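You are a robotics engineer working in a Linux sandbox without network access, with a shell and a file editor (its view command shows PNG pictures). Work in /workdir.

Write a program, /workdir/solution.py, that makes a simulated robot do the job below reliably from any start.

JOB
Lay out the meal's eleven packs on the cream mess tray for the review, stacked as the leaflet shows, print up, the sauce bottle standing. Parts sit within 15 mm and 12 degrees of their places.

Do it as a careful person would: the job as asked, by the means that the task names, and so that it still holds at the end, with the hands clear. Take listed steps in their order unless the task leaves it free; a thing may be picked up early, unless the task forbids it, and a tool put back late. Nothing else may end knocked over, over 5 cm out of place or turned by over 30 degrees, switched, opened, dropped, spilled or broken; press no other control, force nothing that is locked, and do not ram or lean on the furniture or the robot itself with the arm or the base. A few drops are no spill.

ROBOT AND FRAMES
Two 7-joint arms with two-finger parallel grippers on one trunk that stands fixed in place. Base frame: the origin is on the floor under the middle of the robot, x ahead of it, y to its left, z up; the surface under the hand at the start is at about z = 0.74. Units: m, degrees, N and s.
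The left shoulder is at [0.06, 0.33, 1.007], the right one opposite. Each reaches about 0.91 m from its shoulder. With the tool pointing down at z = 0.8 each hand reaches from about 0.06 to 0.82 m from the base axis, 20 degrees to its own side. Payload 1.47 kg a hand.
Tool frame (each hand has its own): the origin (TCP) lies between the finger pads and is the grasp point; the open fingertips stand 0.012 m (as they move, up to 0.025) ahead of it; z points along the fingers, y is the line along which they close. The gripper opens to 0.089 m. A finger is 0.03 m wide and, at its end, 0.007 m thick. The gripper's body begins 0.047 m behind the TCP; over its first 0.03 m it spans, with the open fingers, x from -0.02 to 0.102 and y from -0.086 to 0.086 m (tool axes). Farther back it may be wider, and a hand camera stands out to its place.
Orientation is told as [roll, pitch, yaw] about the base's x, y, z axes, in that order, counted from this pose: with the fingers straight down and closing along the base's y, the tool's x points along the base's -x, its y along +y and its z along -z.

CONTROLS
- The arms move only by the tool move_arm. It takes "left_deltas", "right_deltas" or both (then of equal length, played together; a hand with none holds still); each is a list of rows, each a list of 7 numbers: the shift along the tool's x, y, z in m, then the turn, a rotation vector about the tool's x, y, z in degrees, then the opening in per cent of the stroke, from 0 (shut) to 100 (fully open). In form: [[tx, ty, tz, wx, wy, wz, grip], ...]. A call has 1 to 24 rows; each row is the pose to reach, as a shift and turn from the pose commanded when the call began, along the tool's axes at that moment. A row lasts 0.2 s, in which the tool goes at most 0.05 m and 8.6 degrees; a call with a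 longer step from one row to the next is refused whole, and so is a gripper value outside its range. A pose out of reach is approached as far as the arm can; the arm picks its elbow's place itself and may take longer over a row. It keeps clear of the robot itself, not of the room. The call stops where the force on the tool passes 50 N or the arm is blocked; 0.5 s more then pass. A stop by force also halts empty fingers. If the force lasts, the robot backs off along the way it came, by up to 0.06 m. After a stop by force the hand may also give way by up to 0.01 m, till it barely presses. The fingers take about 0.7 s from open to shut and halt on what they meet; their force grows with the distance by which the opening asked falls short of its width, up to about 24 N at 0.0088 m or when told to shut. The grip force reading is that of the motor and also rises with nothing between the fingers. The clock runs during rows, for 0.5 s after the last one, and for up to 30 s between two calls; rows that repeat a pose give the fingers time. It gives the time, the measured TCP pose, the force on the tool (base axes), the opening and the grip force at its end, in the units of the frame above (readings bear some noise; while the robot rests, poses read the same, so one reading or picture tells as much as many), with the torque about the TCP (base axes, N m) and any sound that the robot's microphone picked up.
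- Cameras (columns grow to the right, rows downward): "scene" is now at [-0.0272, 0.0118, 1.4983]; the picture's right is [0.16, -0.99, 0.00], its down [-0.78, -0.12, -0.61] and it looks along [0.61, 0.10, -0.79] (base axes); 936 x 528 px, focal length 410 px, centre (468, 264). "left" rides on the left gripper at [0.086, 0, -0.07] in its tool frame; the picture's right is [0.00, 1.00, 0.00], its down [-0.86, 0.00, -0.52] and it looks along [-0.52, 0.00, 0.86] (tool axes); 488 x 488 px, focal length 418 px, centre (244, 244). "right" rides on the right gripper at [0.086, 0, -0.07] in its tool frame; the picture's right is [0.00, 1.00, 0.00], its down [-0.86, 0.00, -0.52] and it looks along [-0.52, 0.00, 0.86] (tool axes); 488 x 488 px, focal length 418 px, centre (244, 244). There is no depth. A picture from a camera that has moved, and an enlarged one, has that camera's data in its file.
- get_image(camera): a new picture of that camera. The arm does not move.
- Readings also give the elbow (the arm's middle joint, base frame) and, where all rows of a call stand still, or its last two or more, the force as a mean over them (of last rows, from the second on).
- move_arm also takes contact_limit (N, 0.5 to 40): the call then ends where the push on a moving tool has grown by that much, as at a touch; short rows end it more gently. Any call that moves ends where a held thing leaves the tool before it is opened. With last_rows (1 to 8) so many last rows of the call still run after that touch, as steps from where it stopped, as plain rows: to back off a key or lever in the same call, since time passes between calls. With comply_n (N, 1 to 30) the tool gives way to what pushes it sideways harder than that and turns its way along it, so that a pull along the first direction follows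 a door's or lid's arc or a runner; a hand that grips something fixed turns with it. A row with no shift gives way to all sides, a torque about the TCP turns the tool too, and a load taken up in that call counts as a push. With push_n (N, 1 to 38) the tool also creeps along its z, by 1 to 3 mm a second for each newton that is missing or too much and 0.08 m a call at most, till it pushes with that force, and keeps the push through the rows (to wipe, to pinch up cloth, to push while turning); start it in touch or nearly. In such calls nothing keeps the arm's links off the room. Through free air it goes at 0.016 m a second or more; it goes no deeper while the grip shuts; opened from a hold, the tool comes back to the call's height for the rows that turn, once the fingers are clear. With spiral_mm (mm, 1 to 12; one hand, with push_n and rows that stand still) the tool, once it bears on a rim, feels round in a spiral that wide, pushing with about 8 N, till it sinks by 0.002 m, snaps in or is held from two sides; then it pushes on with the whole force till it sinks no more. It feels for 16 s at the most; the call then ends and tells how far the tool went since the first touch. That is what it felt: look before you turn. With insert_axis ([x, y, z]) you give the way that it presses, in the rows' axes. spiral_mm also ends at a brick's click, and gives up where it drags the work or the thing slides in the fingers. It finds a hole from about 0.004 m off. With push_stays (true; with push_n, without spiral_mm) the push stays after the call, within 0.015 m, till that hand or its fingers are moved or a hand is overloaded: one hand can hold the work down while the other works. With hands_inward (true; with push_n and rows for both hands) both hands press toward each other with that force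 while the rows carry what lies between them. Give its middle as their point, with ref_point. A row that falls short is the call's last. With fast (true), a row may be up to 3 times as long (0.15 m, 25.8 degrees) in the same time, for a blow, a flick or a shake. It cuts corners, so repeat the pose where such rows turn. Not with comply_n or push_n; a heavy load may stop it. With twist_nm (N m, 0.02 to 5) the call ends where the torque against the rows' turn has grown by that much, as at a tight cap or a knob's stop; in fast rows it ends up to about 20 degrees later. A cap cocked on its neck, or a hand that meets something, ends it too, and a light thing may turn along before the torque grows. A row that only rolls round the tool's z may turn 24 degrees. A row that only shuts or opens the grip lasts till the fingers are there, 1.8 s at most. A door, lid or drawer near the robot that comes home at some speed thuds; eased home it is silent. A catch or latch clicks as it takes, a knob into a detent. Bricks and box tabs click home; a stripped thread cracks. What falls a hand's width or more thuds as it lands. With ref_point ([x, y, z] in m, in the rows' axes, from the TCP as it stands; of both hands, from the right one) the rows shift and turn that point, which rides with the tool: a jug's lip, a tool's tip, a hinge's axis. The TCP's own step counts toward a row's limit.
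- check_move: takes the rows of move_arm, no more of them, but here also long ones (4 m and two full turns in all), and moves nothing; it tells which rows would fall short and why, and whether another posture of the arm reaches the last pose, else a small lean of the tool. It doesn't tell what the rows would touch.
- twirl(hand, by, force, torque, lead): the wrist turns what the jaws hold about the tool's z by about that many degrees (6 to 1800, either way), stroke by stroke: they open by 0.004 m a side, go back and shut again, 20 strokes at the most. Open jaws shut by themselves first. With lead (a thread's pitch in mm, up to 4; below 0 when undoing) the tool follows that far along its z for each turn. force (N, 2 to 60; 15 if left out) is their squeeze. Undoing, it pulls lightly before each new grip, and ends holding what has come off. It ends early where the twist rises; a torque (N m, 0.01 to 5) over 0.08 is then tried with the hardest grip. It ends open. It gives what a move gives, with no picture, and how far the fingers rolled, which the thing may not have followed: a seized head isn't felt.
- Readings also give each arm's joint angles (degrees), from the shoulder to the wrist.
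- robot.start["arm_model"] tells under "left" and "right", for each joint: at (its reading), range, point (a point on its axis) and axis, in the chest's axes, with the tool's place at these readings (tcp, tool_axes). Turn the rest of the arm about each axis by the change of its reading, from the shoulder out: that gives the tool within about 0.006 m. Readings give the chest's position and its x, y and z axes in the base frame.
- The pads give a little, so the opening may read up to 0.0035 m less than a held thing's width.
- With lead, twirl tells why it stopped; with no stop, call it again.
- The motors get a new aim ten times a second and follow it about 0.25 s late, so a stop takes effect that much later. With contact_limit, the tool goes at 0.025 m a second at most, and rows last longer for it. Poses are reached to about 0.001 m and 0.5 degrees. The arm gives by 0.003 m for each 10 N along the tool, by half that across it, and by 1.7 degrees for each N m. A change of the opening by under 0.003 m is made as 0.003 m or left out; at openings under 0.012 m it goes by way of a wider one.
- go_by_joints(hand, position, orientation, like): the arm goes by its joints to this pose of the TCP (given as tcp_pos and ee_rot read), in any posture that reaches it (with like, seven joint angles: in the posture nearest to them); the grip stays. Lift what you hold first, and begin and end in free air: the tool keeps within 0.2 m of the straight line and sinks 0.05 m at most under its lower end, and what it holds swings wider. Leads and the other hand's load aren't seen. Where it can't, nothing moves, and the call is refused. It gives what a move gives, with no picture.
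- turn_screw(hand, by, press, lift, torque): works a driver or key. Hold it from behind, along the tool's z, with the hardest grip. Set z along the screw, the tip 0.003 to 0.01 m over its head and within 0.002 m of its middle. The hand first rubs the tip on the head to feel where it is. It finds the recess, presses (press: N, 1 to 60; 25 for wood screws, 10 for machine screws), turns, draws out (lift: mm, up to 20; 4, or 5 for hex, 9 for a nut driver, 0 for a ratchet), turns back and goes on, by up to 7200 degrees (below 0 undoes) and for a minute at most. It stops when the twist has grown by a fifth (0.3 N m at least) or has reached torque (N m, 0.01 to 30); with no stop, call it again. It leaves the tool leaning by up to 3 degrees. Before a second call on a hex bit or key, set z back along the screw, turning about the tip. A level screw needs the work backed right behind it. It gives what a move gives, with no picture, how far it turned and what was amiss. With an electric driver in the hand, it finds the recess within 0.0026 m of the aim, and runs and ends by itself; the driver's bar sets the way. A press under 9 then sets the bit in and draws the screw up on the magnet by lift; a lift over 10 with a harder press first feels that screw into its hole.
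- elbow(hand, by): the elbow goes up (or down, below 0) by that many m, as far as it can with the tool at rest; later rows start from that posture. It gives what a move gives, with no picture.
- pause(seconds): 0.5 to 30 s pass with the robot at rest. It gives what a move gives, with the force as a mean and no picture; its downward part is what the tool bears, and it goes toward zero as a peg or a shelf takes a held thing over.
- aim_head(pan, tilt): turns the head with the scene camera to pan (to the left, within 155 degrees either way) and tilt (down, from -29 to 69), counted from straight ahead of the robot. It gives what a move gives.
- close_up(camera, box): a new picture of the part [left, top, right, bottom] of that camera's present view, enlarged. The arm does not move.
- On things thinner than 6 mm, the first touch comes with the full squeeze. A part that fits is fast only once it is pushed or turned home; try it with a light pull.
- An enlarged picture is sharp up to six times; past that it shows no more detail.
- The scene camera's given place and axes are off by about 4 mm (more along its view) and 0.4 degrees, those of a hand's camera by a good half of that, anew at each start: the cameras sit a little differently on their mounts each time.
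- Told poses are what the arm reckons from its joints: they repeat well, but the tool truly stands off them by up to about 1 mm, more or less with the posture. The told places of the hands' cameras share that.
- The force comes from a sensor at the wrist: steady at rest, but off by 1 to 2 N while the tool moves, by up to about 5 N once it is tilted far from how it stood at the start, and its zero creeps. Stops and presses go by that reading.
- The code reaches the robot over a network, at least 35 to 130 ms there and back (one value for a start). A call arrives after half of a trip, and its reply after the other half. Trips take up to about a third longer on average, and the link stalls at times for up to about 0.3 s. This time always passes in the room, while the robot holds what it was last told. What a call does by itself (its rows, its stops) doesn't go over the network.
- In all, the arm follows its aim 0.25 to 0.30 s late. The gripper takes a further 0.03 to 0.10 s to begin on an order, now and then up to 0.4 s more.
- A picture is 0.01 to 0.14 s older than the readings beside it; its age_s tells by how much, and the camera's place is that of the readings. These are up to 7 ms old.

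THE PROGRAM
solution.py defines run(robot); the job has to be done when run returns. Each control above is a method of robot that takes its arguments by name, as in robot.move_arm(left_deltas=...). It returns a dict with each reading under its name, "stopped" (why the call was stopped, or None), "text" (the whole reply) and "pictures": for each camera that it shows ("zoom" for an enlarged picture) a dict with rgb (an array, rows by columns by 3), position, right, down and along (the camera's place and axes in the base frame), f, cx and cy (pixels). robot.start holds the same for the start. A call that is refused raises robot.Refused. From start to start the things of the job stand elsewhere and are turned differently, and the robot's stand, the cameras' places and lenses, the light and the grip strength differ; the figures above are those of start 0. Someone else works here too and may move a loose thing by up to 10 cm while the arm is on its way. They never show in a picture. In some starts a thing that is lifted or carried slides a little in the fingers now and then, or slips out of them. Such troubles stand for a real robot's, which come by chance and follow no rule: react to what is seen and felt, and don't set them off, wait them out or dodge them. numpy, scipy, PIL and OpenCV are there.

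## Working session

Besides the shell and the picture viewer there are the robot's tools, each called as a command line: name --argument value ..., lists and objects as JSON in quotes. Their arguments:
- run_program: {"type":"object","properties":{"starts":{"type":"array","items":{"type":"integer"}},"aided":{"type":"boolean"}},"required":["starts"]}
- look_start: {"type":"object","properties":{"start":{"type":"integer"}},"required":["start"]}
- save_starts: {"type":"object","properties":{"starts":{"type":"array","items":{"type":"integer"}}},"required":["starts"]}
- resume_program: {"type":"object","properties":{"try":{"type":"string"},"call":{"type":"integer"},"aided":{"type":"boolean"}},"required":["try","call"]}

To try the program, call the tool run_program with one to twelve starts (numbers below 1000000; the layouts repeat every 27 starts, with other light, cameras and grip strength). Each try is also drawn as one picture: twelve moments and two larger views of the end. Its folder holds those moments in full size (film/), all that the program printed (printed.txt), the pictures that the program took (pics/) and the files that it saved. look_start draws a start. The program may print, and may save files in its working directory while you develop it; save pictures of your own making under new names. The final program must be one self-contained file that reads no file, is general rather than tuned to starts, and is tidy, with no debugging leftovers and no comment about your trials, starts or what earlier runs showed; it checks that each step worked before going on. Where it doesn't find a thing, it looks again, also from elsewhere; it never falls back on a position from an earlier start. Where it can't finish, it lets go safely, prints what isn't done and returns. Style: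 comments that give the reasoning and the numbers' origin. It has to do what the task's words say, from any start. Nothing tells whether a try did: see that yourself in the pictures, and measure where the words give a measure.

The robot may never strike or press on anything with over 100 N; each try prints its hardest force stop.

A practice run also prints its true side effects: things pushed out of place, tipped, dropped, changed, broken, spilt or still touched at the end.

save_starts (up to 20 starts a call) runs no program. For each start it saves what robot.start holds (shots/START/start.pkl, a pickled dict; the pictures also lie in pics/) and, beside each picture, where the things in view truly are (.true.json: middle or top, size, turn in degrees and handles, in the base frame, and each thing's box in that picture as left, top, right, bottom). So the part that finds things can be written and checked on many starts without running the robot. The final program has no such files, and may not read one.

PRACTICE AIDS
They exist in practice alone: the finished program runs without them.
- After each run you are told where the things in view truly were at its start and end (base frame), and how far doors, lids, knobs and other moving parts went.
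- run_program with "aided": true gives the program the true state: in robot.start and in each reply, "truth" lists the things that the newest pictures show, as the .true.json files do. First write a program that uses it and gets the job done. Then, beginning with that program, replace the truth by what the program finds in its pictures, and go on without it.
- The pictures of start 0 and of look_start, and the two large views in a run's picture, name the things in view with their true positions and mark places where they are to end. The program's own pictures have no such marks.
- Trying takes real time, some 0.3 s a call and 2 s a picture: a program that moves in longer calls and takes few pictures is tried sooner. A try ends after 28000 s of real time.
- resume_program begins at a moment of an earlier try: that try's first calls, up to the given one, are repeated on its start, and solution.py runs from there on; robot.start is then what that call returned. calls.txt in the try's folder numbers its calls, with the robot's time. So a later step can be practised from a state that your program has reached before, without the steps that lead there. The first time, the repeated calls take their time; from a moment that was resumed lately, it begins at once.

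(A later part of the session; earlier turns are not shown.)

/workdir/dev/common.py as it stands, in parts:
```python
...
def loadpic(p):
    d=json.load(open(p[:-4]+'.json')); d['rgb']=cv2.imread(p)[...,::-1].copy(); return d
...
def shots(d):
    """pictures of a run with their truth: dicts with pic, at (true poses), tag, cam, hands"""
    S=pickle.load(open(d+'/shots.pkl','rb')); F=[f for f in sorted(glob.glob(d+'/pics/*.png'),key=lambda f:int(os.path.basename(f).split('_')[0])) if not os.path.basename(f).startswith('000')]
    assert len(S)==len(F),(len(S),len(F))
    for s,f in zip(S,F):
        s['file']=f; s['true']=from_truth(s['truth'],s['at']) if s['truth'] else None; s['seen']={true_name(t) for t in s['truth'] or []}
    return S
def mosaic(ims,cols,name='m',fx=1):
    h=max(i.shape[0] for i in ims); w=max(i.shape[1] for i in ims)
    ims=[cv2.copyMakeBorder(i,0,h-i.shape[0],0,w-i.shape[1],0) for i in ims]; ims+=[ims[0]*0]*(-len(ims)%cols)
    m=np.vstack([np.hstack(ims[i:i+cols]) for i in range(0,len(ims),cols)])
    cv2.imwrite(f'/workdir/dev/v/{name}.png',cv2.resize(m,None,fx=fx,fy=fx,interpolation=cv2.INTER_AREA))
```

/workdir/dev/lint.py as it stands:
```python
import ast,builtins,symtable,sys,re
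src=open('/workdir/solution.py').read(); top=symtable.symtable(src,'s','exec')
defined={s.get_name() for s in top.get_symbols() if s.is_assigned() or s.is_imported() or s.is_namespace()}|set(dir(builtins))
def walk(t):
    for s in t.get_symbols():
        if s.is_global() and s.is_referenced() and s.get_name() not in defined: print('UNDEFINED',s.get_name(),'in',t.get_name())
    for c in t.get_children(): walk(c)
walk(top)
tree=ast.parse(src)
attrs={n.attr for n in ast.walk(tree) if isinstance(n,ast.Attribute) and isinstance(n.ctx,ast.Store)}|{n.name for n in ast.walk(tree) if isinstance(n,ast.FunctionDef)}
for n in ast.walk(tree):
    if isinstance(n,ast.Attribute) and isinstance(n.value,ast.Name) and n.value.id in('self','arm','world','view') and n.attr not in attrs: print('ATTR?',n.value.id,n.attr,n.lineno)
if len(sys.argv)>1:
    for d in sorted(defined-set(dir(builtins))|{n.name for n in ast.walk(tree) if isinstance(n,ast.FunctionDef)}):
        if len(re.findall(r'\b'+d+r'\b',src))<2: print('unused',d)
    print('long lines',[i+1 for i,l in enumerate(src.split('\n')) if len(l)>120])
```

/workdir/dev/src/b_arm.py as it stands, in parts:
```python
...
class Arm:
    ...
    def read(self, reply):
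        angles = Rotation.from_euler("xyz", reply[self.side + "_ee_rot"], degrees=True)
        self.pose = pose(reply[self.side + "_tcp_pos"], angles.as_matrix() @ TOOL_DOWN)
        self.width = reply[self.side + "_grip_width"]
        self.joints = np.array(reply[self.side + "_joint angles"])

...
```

```bash
cd /workdir/dev; cat harness.py truthlib.py common.py t_leaf.py build.sh
```

```text
# ======================= development harness (not part of the solution) =======================
import pickle, time, traceback
class Tap:
    """Counts calls, keeps the truth that came with each picture."""
    def __init__(s, robot):
        s.r = robot; s.start = robot.start; s.Refused = robot.Refused; s.n = 0; s.truth = None; s.shots = []; s.tag = ''; s.time = 0
        s.log = open('log.txt', 'w'); s.world = None; s.spent = {}; s.t0 = time.time(); s.last = robot.start
    def __getattr__(s, k):
        def call(**kw):
            s.n += 1
            t0 = time.time(); o = getattr(s.r, k)(**kw); s.spent[k] = s.spent.get(k, 0) + time.time() - t0; s.time = o.get('time', s.time)
            if o.get('pictures'):
                s.truth = o.get('truth')
                for c, p in o['pictures'].items():
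                    s.shots.append(dict(n=s.n, cam=c, of=kw.get('camera'), tag=s.tag, truth=s.truth, at=dict(s.world.at),
                                        hands={h: (s.last[h + '_tcp_pos'], s.last[h + '_ee_rot'], s.last[h + '_grip_width']) for h in ('left', 'right')}))
            if k == 'go_by_joints':
                s.last = o; h = kw['hand']; s.note(f"  swing {h[0]} -> {o[h + '_tcp_pos']} {o[h + '_ee_rot']} w{o[h + '_grip_width']} j {[round(v) for v in o[h + '_joint angles']]} off {np.abs(np.subtract(o[h + '_joint angles'], kw['like'])).max():.0f} {o['stopped'] or ''}")
                extra = [l for l in o['text'].split('\n') if 'sound' in l or 'heard' in l]
                if extra: s.note('    ' + ' '.join(extra)[:200])
            if k == 'move_arm':
                s.last = o; h = 'left' if 'left_deltas' in kw else 'right'
                s.note(f"  move {h[0]} {len(kw[h + '_deltas'])} {({a: b for a, b in kw.items() if 'deltas' not in a} or '')} -> {o[h + '_tcp_pos']} {o[h + '_ee_rot']} F{o[h + '_force']} w{o[h + '_grip_width']} j {[round(v) for v in o[h + '_joint angles']]} {o['stopped'] or ''} {o.get('sound') or ''}")
                extra = [l for l in o['text'].split('\n') if 'sound' in l or 'heard' in l]
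                if extra: s.note('    ' + ' '.join(extra)[:200])
            return o
        return call
    def note(s, t):
        s.log.write(f'{s.n} t{s.time} {t}\n'); s.log.flush()
def run(robot):
    tap = Tap(robot); job = Job(tap); tap.world = job.world; brief = []
    if TRUE_EYES: job.eyes = TruthEyes(tap, job.world); job.eyes.job = job
    def wrapped(k):
        f = getattr(job, k)
        def g(name, plan, *a):
            tap.tag = k + ' ' + name
            tap.note(f'{k} {name} {plan.arm.side} cost {plan.cost:.1f} grip {plan.grip.cost:.1f} width {plan.grip.width:.3f}')
            brief.append(f'{name[:3]}:{k[:3]}')
            try: return f(name, plan, *a)
            except Setback as e:
                tap.note(f'SETBACK {e}'); brief.append('!'); raise
        setattr(job, k, g)
    for k in ACTIONS: wrapped(k)
    survey = job.eyes.survey
    def surveyed(*a, **k):
        r = survey(*a, **k); n = tap.tag.split()[-1] if tap.tag else None
        if n and n in job.world.at:
            o = inv(job.world.goal(n)) @ job.world.at[n]
            t = '(%.0f %.0f %.0f/%.0f)' % (*(o[:3, 3] * 1e3), job.world.error(n)[1]); tap.note('RESULT ' + n + t)
            if not job.in_place(n, (.005, 4)): brief.append(t)
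        return r
    job.eyes.survey = surveyed
    try: job.run()
    except Exception: print(traceback.format_exc()[-700:])
    tap.note('SPENT %s total %.0f' % ({k: round(v) for k, v in tap.spent.items()}, time.time() - tap.t0))
    pickle.dump(tap.shots, open('shots.pkl', 'wb'))
    print(' '.join(b for b in brief))
class TruthEyes:
    def __init__(s, robot, world): s.robot, s.world = robot, world; s.aimed = False
    def take(s, names=None):
        at = from_truth(s.robot.truth, s.world.at); seen = {true_name(t) for t in s.robot.truth}
        for n, T in at.items():
            if names and n not in names: continue
            if n in s.world.at and apart(T, s.world.at[n])[0] > .006 and not s.robot.tag.endswith(n):
                s.robot.note(f'MOVED {n} {T[:3, 3] - s.world.at[n][:3, 3]}'); print('MOVED', s.robot.n, n, np.round(T[:3, 3] - s.world.at[n][:3, 3], 3), s.robot.tag)
            s.world.at[n] = T
        return seen
    def zoom(s, pts):
        p = s.scene; cam = pose(p['position'], np.array([p['right'], p['down'], p['along']]).T)
        l = carry(inv(cam), pts); uv = np.array([p['cx'], p['cy']]) + p['f'] * l[:, :2] / l[:, 2:]
        return s.robot.close_up(camera='scene', box=[int(v) for v in (*np.maximum(uv.min(0), 0), *np.minimum(uv.max(0), (936, 528)))])
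    def zoom_tray(s): return s.zoom(carry(s.world.at['tray'] @ pose(Z * .035), corners((.42, .27, .07))))
    def survey(s):
        if not s.aimed:
            s.robot.aim_head(pan=0, tilt=48); s.aimed = True
            s.scene = s.robot.get_image(camera='scene')['pictures']['scene']; s.take()
            g = find_leaflet(s.scene)[0]; s.world.at['leaflet'] = level(g[0], g[1], TABLE, g[2])
            for arm in s.job.arms:
                p = s.world.at['tray'][:3, 3]; out = p - arm.shoulder
                for tilt in (0, 12, 24):
                    T = level(*p, np.degrees(np.arctan2(out[1], out[0]))) @ turn(Y, -tilt) @ pose(Z * .42, np.array([-Y, -X, -Z]).T) @ inv(HAND_CAMERA)
                    if arm.strain(T) < .8 and arm.route(arm.aim, arm.joints, [T], hand_balls(arm.width), s.world.boxes()): break
                s.robot.tag = 'tray'; arm.travel([T], s.world.boxes()); s.robot.get_image(camera=arm.side); s.robot.tag = ''; s.job.stand_back()
        s.zoom(np.array([(.38, .56, .74), (.38, -.45, .74), (.96, 0, .82)])); s.take()
        s.zoom_tray(); s.take()
    def look_closely(s, arm, name):
        s.robot.get_image(camera=arm.side); before = s.world.at[name]; seen = s.take()
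        if apart(before, s.world.at[name])[0] > .006: print('MOVED', s.robot.n, name, np.round(s.world.at[name][:3, 3] - before[:3, 3], 3), 'on the way')
        return True
    def look_at_load(s, arm, name, tool):
        s.zoom_tray(); held = arm.pose @ inv(tool)
        for t in s.robot.truth:
            if true_name(t) == name:
                d = carry(inv(held), t['centre']) * 1e3; dt = t['tilt'] - np.degrees(np.arccos(held[2, 2]))
                s.robot.note(f'HELD {name} {d.round(1)} tilt {dt:.0f}')
                if np.linalg.norm(d) > 3 or abs(dt) > 3: print('SLID', s.robot.n, name, d.round(0), round(dt))
        s.take(['tray']); return tool
ACTIONS = ('lay', 'shift', 'set_down', 'slide')
TRUE_NAMES={'mess tray':'tray','stew carton':'stew','heater sleeve':'heater','raisin pouch':'raisins','cake pouch':'cake','sundries pack':'sundries','cracker pouch':'cracker','jam pouch':'jam','mint roll':'mints','orange drink sachet':'sachet','match box':'matches','mini sauce bottle':'bottle','layout leaflet':'leaflet'}
def true_name(t): return TRUE_NAMES.get(t['name']) or ('big rack' if t['size'][0]>.1 else 'small rack')
def from_truth(things,old=None):
    T={true_name(t):t for t in things}; at=dict(old or {})
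    for n,t in T.items():
        x,y,z=t['centre']
        if n=='tray': at[n]=level(x,y,TABLE,t['yaw'])
        elif n in RACKS: at[n]=level(x,y,TABLE,t['yaw']+(180 if n=='big rack' else 0))
    for rn,rack in RACKS.items():
        first=list(rack.slots)[0]
        if rn not in at and first in T:
            at[rn]=level(*T[first]['centre'][:2],TABLE,T[first]['yaw']+(180 if rn=='big rack' else 0))@pose((-rack.slots[first][0],0,0))
    for n,t in T.items():
        if n not in PACKS: continue
        rn=[r for r in RACKS if n in RACKS[r].slots]
        if rn and t['tilt']>80 and t['tilt']<100 and rn[0] in at:
            at[n]=pose(t['centre'],(at[rn[0]]@slot_pose(rn[0],n))[:3,:3])
        else: at[n]=level(*t['centre'],t['yaw'])@turn(Y,t['tilt'] if t['tilt']>60 else 0)
    return at
import pickle,time,sys,json,glob,os
for f in sorted(glob.glob('/workdir/dev/src/*.py')): exec(compile(open(f).read(),f,'exec'))
exec(open('/workdir/dev/truthlib.py').read())
np.set_printoptions(precision=3,suppress=True,linewidth=170)
class Rb: pass
def layout(s):
    r=Rb(); r.start=pickle.load(open(f'/workdir/shots/{s}/start.pkl','rb'))
    T=[]
    for c in ['scene','left','right']: T+=json.load(open(f'/workdir/shots/{s}/pics/000_{c}.true.json'))['things']
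    w=World(); w.at=from_truth(T); g=json.load(open('/workdir/dev/leaflets.json'))[str(s%27)]; w.at['leaflet']=level(g[0],g[1],TABLE,g[2])
    return r,w
def loadpic(p):
    d=json.load(open(p[:-4]+'.json')); d['rgb']=cv2.imread(p)[...,::-1].copy(); return d
def proj(pic,P):
    cam=pose(pic['position'],np.array([pic['right'],pic['down'],pic['along']]).T)
    l=(np.asarray(P)-cam[:3,3])@cam[:3,:3]; return np.array([pic['cx'],pic['cy']])+pic['f']*l[...,:2]/l[...,2:]
def rectify(pic,T,z,w,h,k=4000):
    """image of the plane z (in frame T), x to the right, y up"""
    xs=(np.arange(int(w*k))+.5)/k-w/2; ys=h/2-(np.arange(int(h*k))+.5)/k
    P=np.stack([*np.meshgrid(xs,ys),np.full((len(ys),len(xs)),z)],-1)
    uv=proj(pic,carry(T,P)).astype(np.float32)-.5
    return cv2.remap(pic['rgb'],uv[...,0],uv[...,1],cv2.INTER_CUBIC)[...,::-1].copy()
def shots(d):
    """pictures of a run with their truth: dicts with pic, at (true poses), tag, cam, hands"""
    S=pickle.load(open(d+'/shots.pkl','rb')); F=[f for f in sorted(glob.glob(d+'/pics/*.png'),key=lambda f:int(os.path.basename(f).split('_')[0])) if not os.path.basename(f).startswith('000')]
    assert len(S)==len(F),(len(S),len(F))
    for s,f in zip(S,F):
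        s['file']=f; s['true']=from_truth(s['truth'],s['at']) if s['truth'] else None; s['seen']={true_name(t) for t in s['truth'] or []}
    return S
def mosaic(ims,cols,name='m',fx=1):
    h=max(i.shape[0] for i in ims); w=max(i.shape[1] for i in ims)
    ims=[cv2.copyMakeBorder(i,0,h-i.shape[0],0,w-i.shape[1],0) for i in ims]; ims+=[ims[0]*0]*(-len(ims)%cols)
    m=np.vstack([np.hstack(ims[i:i+cols]) for i in range(0,len(ims),cols)])
    cv2.imwrite(f'/workdir/dev/v/{name}.png',cv2.resize(m,None,fx=fx,fy=fx,interpolation=cv2.INTER_AREA))
exec(open('/workdir/dev/common.py').read())
def loadpic(p):
    d=json.load(open(p[:-4]+'.json')); d['rgb']=cv2.imread(p)[...,::-1].copy(); return d
def find_leaflet(pic):
    cam=pose(pic['position'],np.array([pic['right'],pic['down'],pic['along']]).T)
    L=np.log(pic['rgb'].astype(np.float32).mean(2)+8)
    def px(P):
        l=(P-cam[:3,3])@cam[:3,:3]; return np.array([pic['cx'],pic['cy']])+pic['f']*l[...,:2]/l[...,2:]
    def samp(I,P):
        u=px(P).astype(int); return I[np.clip(u[...,1],0,I.shape[0]-1),np.clip(u[...,0],0,I.shape[1]-1)]
    w,h=LEAFLET_WIDTH/2,LEAFLET_LENGTH
    s=np.linspace(.05,.95,14)
    def ring(d): return carry(turn(Y,30),[(0,y,z) for y,z in [(-w+2*w*k,-d) for k in s]+[(-w+2*w*k,h+d) for k in s]+[(-w-d,h*k) for k in s]+[(w+d,h*k) for k in s]])
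    ink=cv2.GaussianBlur(np.minimum(np.abs(L-cv2.GaussianBlur(L,(0,0),2)),.15),(0,0),3)
    Lb=cv2.GaussianBlur(L,(0,0),.8)
    inside=carry(turn(Y,30),[(0,-w+2*w*a,h*b) for a in s[1::2] for b in s[1::2]])
    def score(G):
        c,sn=np.cos(np.radians(G[:,2]))[:,None],np.sin(np.radians(G[:,2]))[:,None]
        def put(P): return np.stack([G[:,:1]+c*P[:,0]-sn*P[:,1],G[:,1:2]+sn*P[:,0]+c*P[:,1],np.broadcast_to(TABLE+P[:,2],(len(G),len(P)))],-1)
        return np.clip(samp(Lb,put(ring(-.005)))-samp(Lb,put(ring(.006))),-.1,.3).mean(1)+3*samp(ink,put(inside)).mean(1)
    G=np.array(list(itertools.product(np.arange(.65,1.0,.006),np.arange(-.3,.3,.006),(-6,-3,0,3,6))))
    S=score(G); g=G[S.argmax()]
    return g,S.max(),px(carry(level(g[0],g[1],TABLE,g[2]),ring(0)))
if __name__=='__main__':
    out={}; ims=[]
    for s in range(27):
        pic=loadpic(f'/workdir/shots/{s}/pics/000_scene.png'); g,sc,uv=find_leaflet(pic); out[s]=g.tolist(); print(s,g,'%.2f'%sc,end='; ')
        im=pic['rgb'][...,::-1].copy()
        for p in uv: cv2.circle(im,tuple(int(v) for v in p),2,(0,0,255),-1)
        ims.append(im[40:260,340:700])
    json.dump(out,open('/workdir/dev/leaflets.json','w'))
    ims+= [ims[0]*0]*3
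    cv2.imwrite('/workdir/dev/v/m.png',cv2.resize(np.vstack([np.hstack(ims[i:i+6]) for i in range(0,30,6)]),None,fx=.7,fy=.7,interpolation=cv2.INTER_AREA))
#!/bin/bash
# build.sh final | aided | dev
cd /workdir; cat dev/src/*.py > solution.py
if [ "$1" != final ]; then
  [ -f dev/src/d_eyes.py ] || echo "def Eyes(*a): return None" >> solution.py
  cat dev/truthlib.py >> solution.py
  sed -n '/^def find_leaflet/,/^if __name__/p' dev/t_leaf.py | head -n -1 >> solution.py
  cat dev/harness.py >> solution.py
  [ "$1" = aided ] && echo "TRUE_EYES = True" >> solution.py || echo "TRUE_EYES = False" >> solution.py
fi
python3 dev/lint.py $2; wc -l solution.py
```

```bash
cd /workdir/dev; cat > /tmp/a.py <<'E'
exec(open('/workdir/dev/common.py').read())
S=shots('/workdir/runs/018_start58')
for i,s in enumerate(S[:24]): print(i,os.path.basename(s['file']),s['cam'],s['of'],s['tag'],len(s['seen']))
print(len(S))
d=loadpic(S[3]['file']); print({k:v for k,v in d.items() if k!='rgb'},d['rgb'].shape)
d=loadpic(S[4]['file']); print({k:v for k,v in d.items() if k!='rgb'},d['rgb'].shape)
ims=[cv2.imread(S[i]['file']) for i in (3,4)]
print([i.shape for i in ims])
mosaic(ims,1,'m')
E
python3 /tmp/a.py; ls /workdir/runs | tr '\n' ' '
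```

```text
0 007_scene.png scene scene  12
1 010_left.png left left tray 14
2 015_right.png right right tray 15
3 019_zoom.png zoom scene  13
4 020_zoom.png zoom scene  13
5 024_left.png left left lay cracker 14
6 036_zoom.png zoom scene lay cracker 15
7 045_zoom.png zoom scene lay cracker 12
8 046_zoom.png zoom scene lay cracker 12
9 050_left.png left left lay sachet 14
10 061_zoom.png zoom scene lay sachet 14
11 070_zoom.png zoom scene lay sachet 12
12 071_zoom.png zoom scene lay sachet 12
13 075_right.png right right lay stew 13
14 088_zoom.png zoom scene lay stew 15
15 096_zoom.png zoom scene lay stew 12
16 097_zoom.png zoom scene lay stew 12
17 101_right.png right right lay heater 13
18 112_zoom.png zoom scene lay heater 15
19 120_zoom.png zoom scene lay heater 12
20 121_zoom.png zoom scene lay heater 12
21 125_right.png right right lay cake 14
22 135_zoom.png zoom scene lay cake 15
23 144_zoom.png zoom scene lay cake 12
58
{'position': [-0.0224, -0.0001, 1.504], 'right': [-0.0004, -1.0, 0.0], 'down': [-0.7432, 0.0003, -0.6691], 'along': [0.6691, -0.0003, -0.7432], 'f': 775.1, 'cx': 520.7, 'cy': 257.5, 'age_s': 0.093} (528, 936, 3)
{'position': [-0.0224, 0.0, 1.504], 'right': [-0.0004, -1.0, 0.0], 'down': [-0.7431, 0.0003, -0.6691], 'along': [0.6691, -0.0003, -0.7431], 'f': 1145.8, 'cx': 476.0, 'cy': 181.3, 'age_s': 0.106} (528, 936, 3)
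[(528, 936, 3), (528, 936, 3)]
003_start8 004_start0 005_start0 006_start0 007_start28 007_start29 007_start31 007_start35 007_start39 007_start46 007_start47 007_start50 008_start0 009_start0 010_start0 011_start0 012_start1 013_start1 013_start9 014_start1 015_start19 015_start5 015_start8 015_start9 016_start1 017_start32 017_start33 017_start38 017_start41 017_start58 017_start62 017_start73 017_start74 018_start32 018_start33 018_start38 018_start41 018_start58 018_start62 018_start73 018_start74 
```

View /workdir/dev/v/m.png

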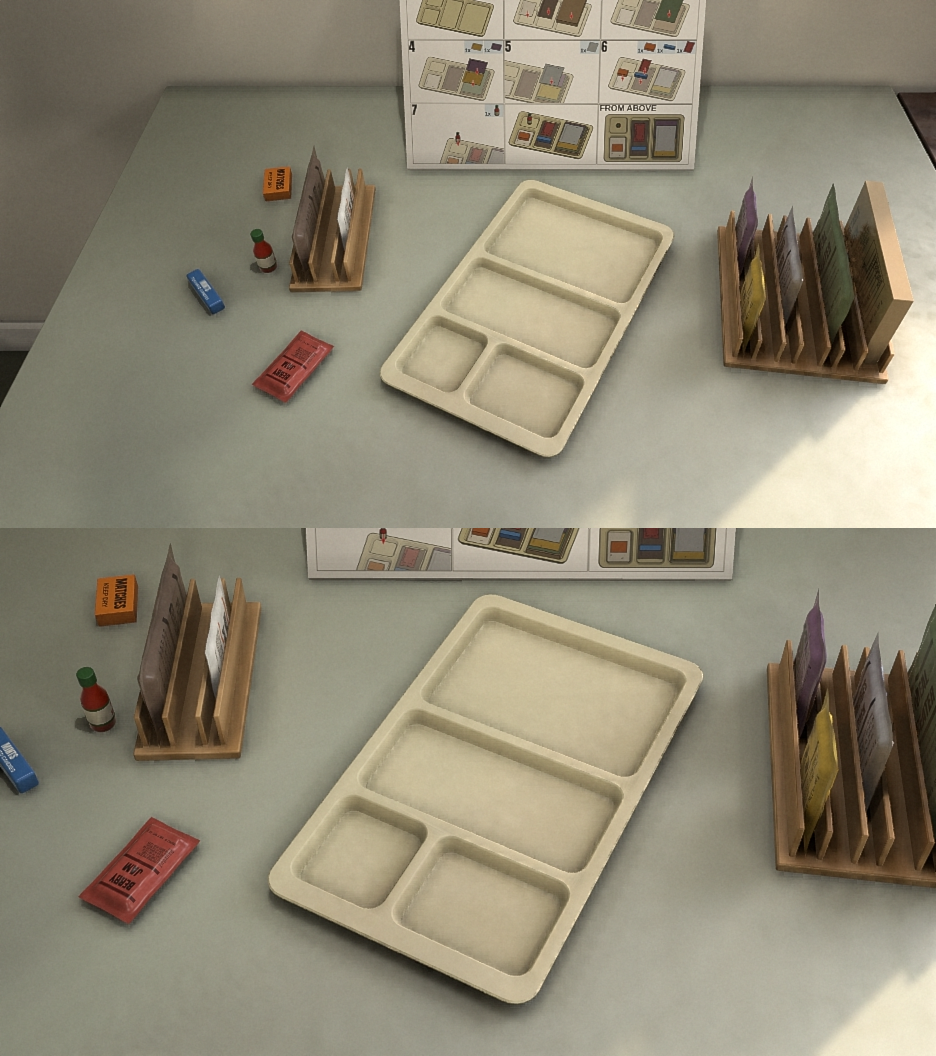

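```bash
cd /workdir/dev; cat > /tmp/a.py <<'E'
exec(open('/workdir/dev/common.py').read())
S=shots('/workdir/runs/018_start58')
H=[s for s in S if s['cam']!='zoom' and s['cam']!='scene']
print([s['tag'] for s in H])
mosaic([cv2.imread(s['file']) for s in H[:15]],5,'m',.66)
Zs=[s for i,s in enumerate(S) if s['cam']=='zoom' and S[i-1]['cam']=='zoom']
print([s['tag'] for s in Zs])
mosaic([cv2.imread(s['file'])[:,200:760] for s in Zs[2:14:1]],4,'m2',.66)
E
python3 /tmp/a.py
```

```text
['tray', 'tray', 'lay cracker', 'lay sachet', 'lay stew', 'lay heater', 'lay cake', 'slide cake', 'lay raisins', 'slide raisins', 'lay sundries', 'slide sundries', 'set_down matches', 'set_down mints', 'set_down jam', 'set_down bottle']
['', 'lay cracker', 'lay cracker', 'lay sachet', 'lay sachet', 'lay stew', 'lay stew', 'lay heater', 'lay heater', 'lay cake', 'lay cake', 'slide cake', 'lay raisins', 'lay raisins', 'slide raisins', 'lay sundries', 'lay sundries', 'slide sundries', 'set_down matches', 'set_down matches', 'set_down mints', 'set_down mints', 'set_down jam', 'set_down jam', 'set_down bottle', 'set_down bottle']
```

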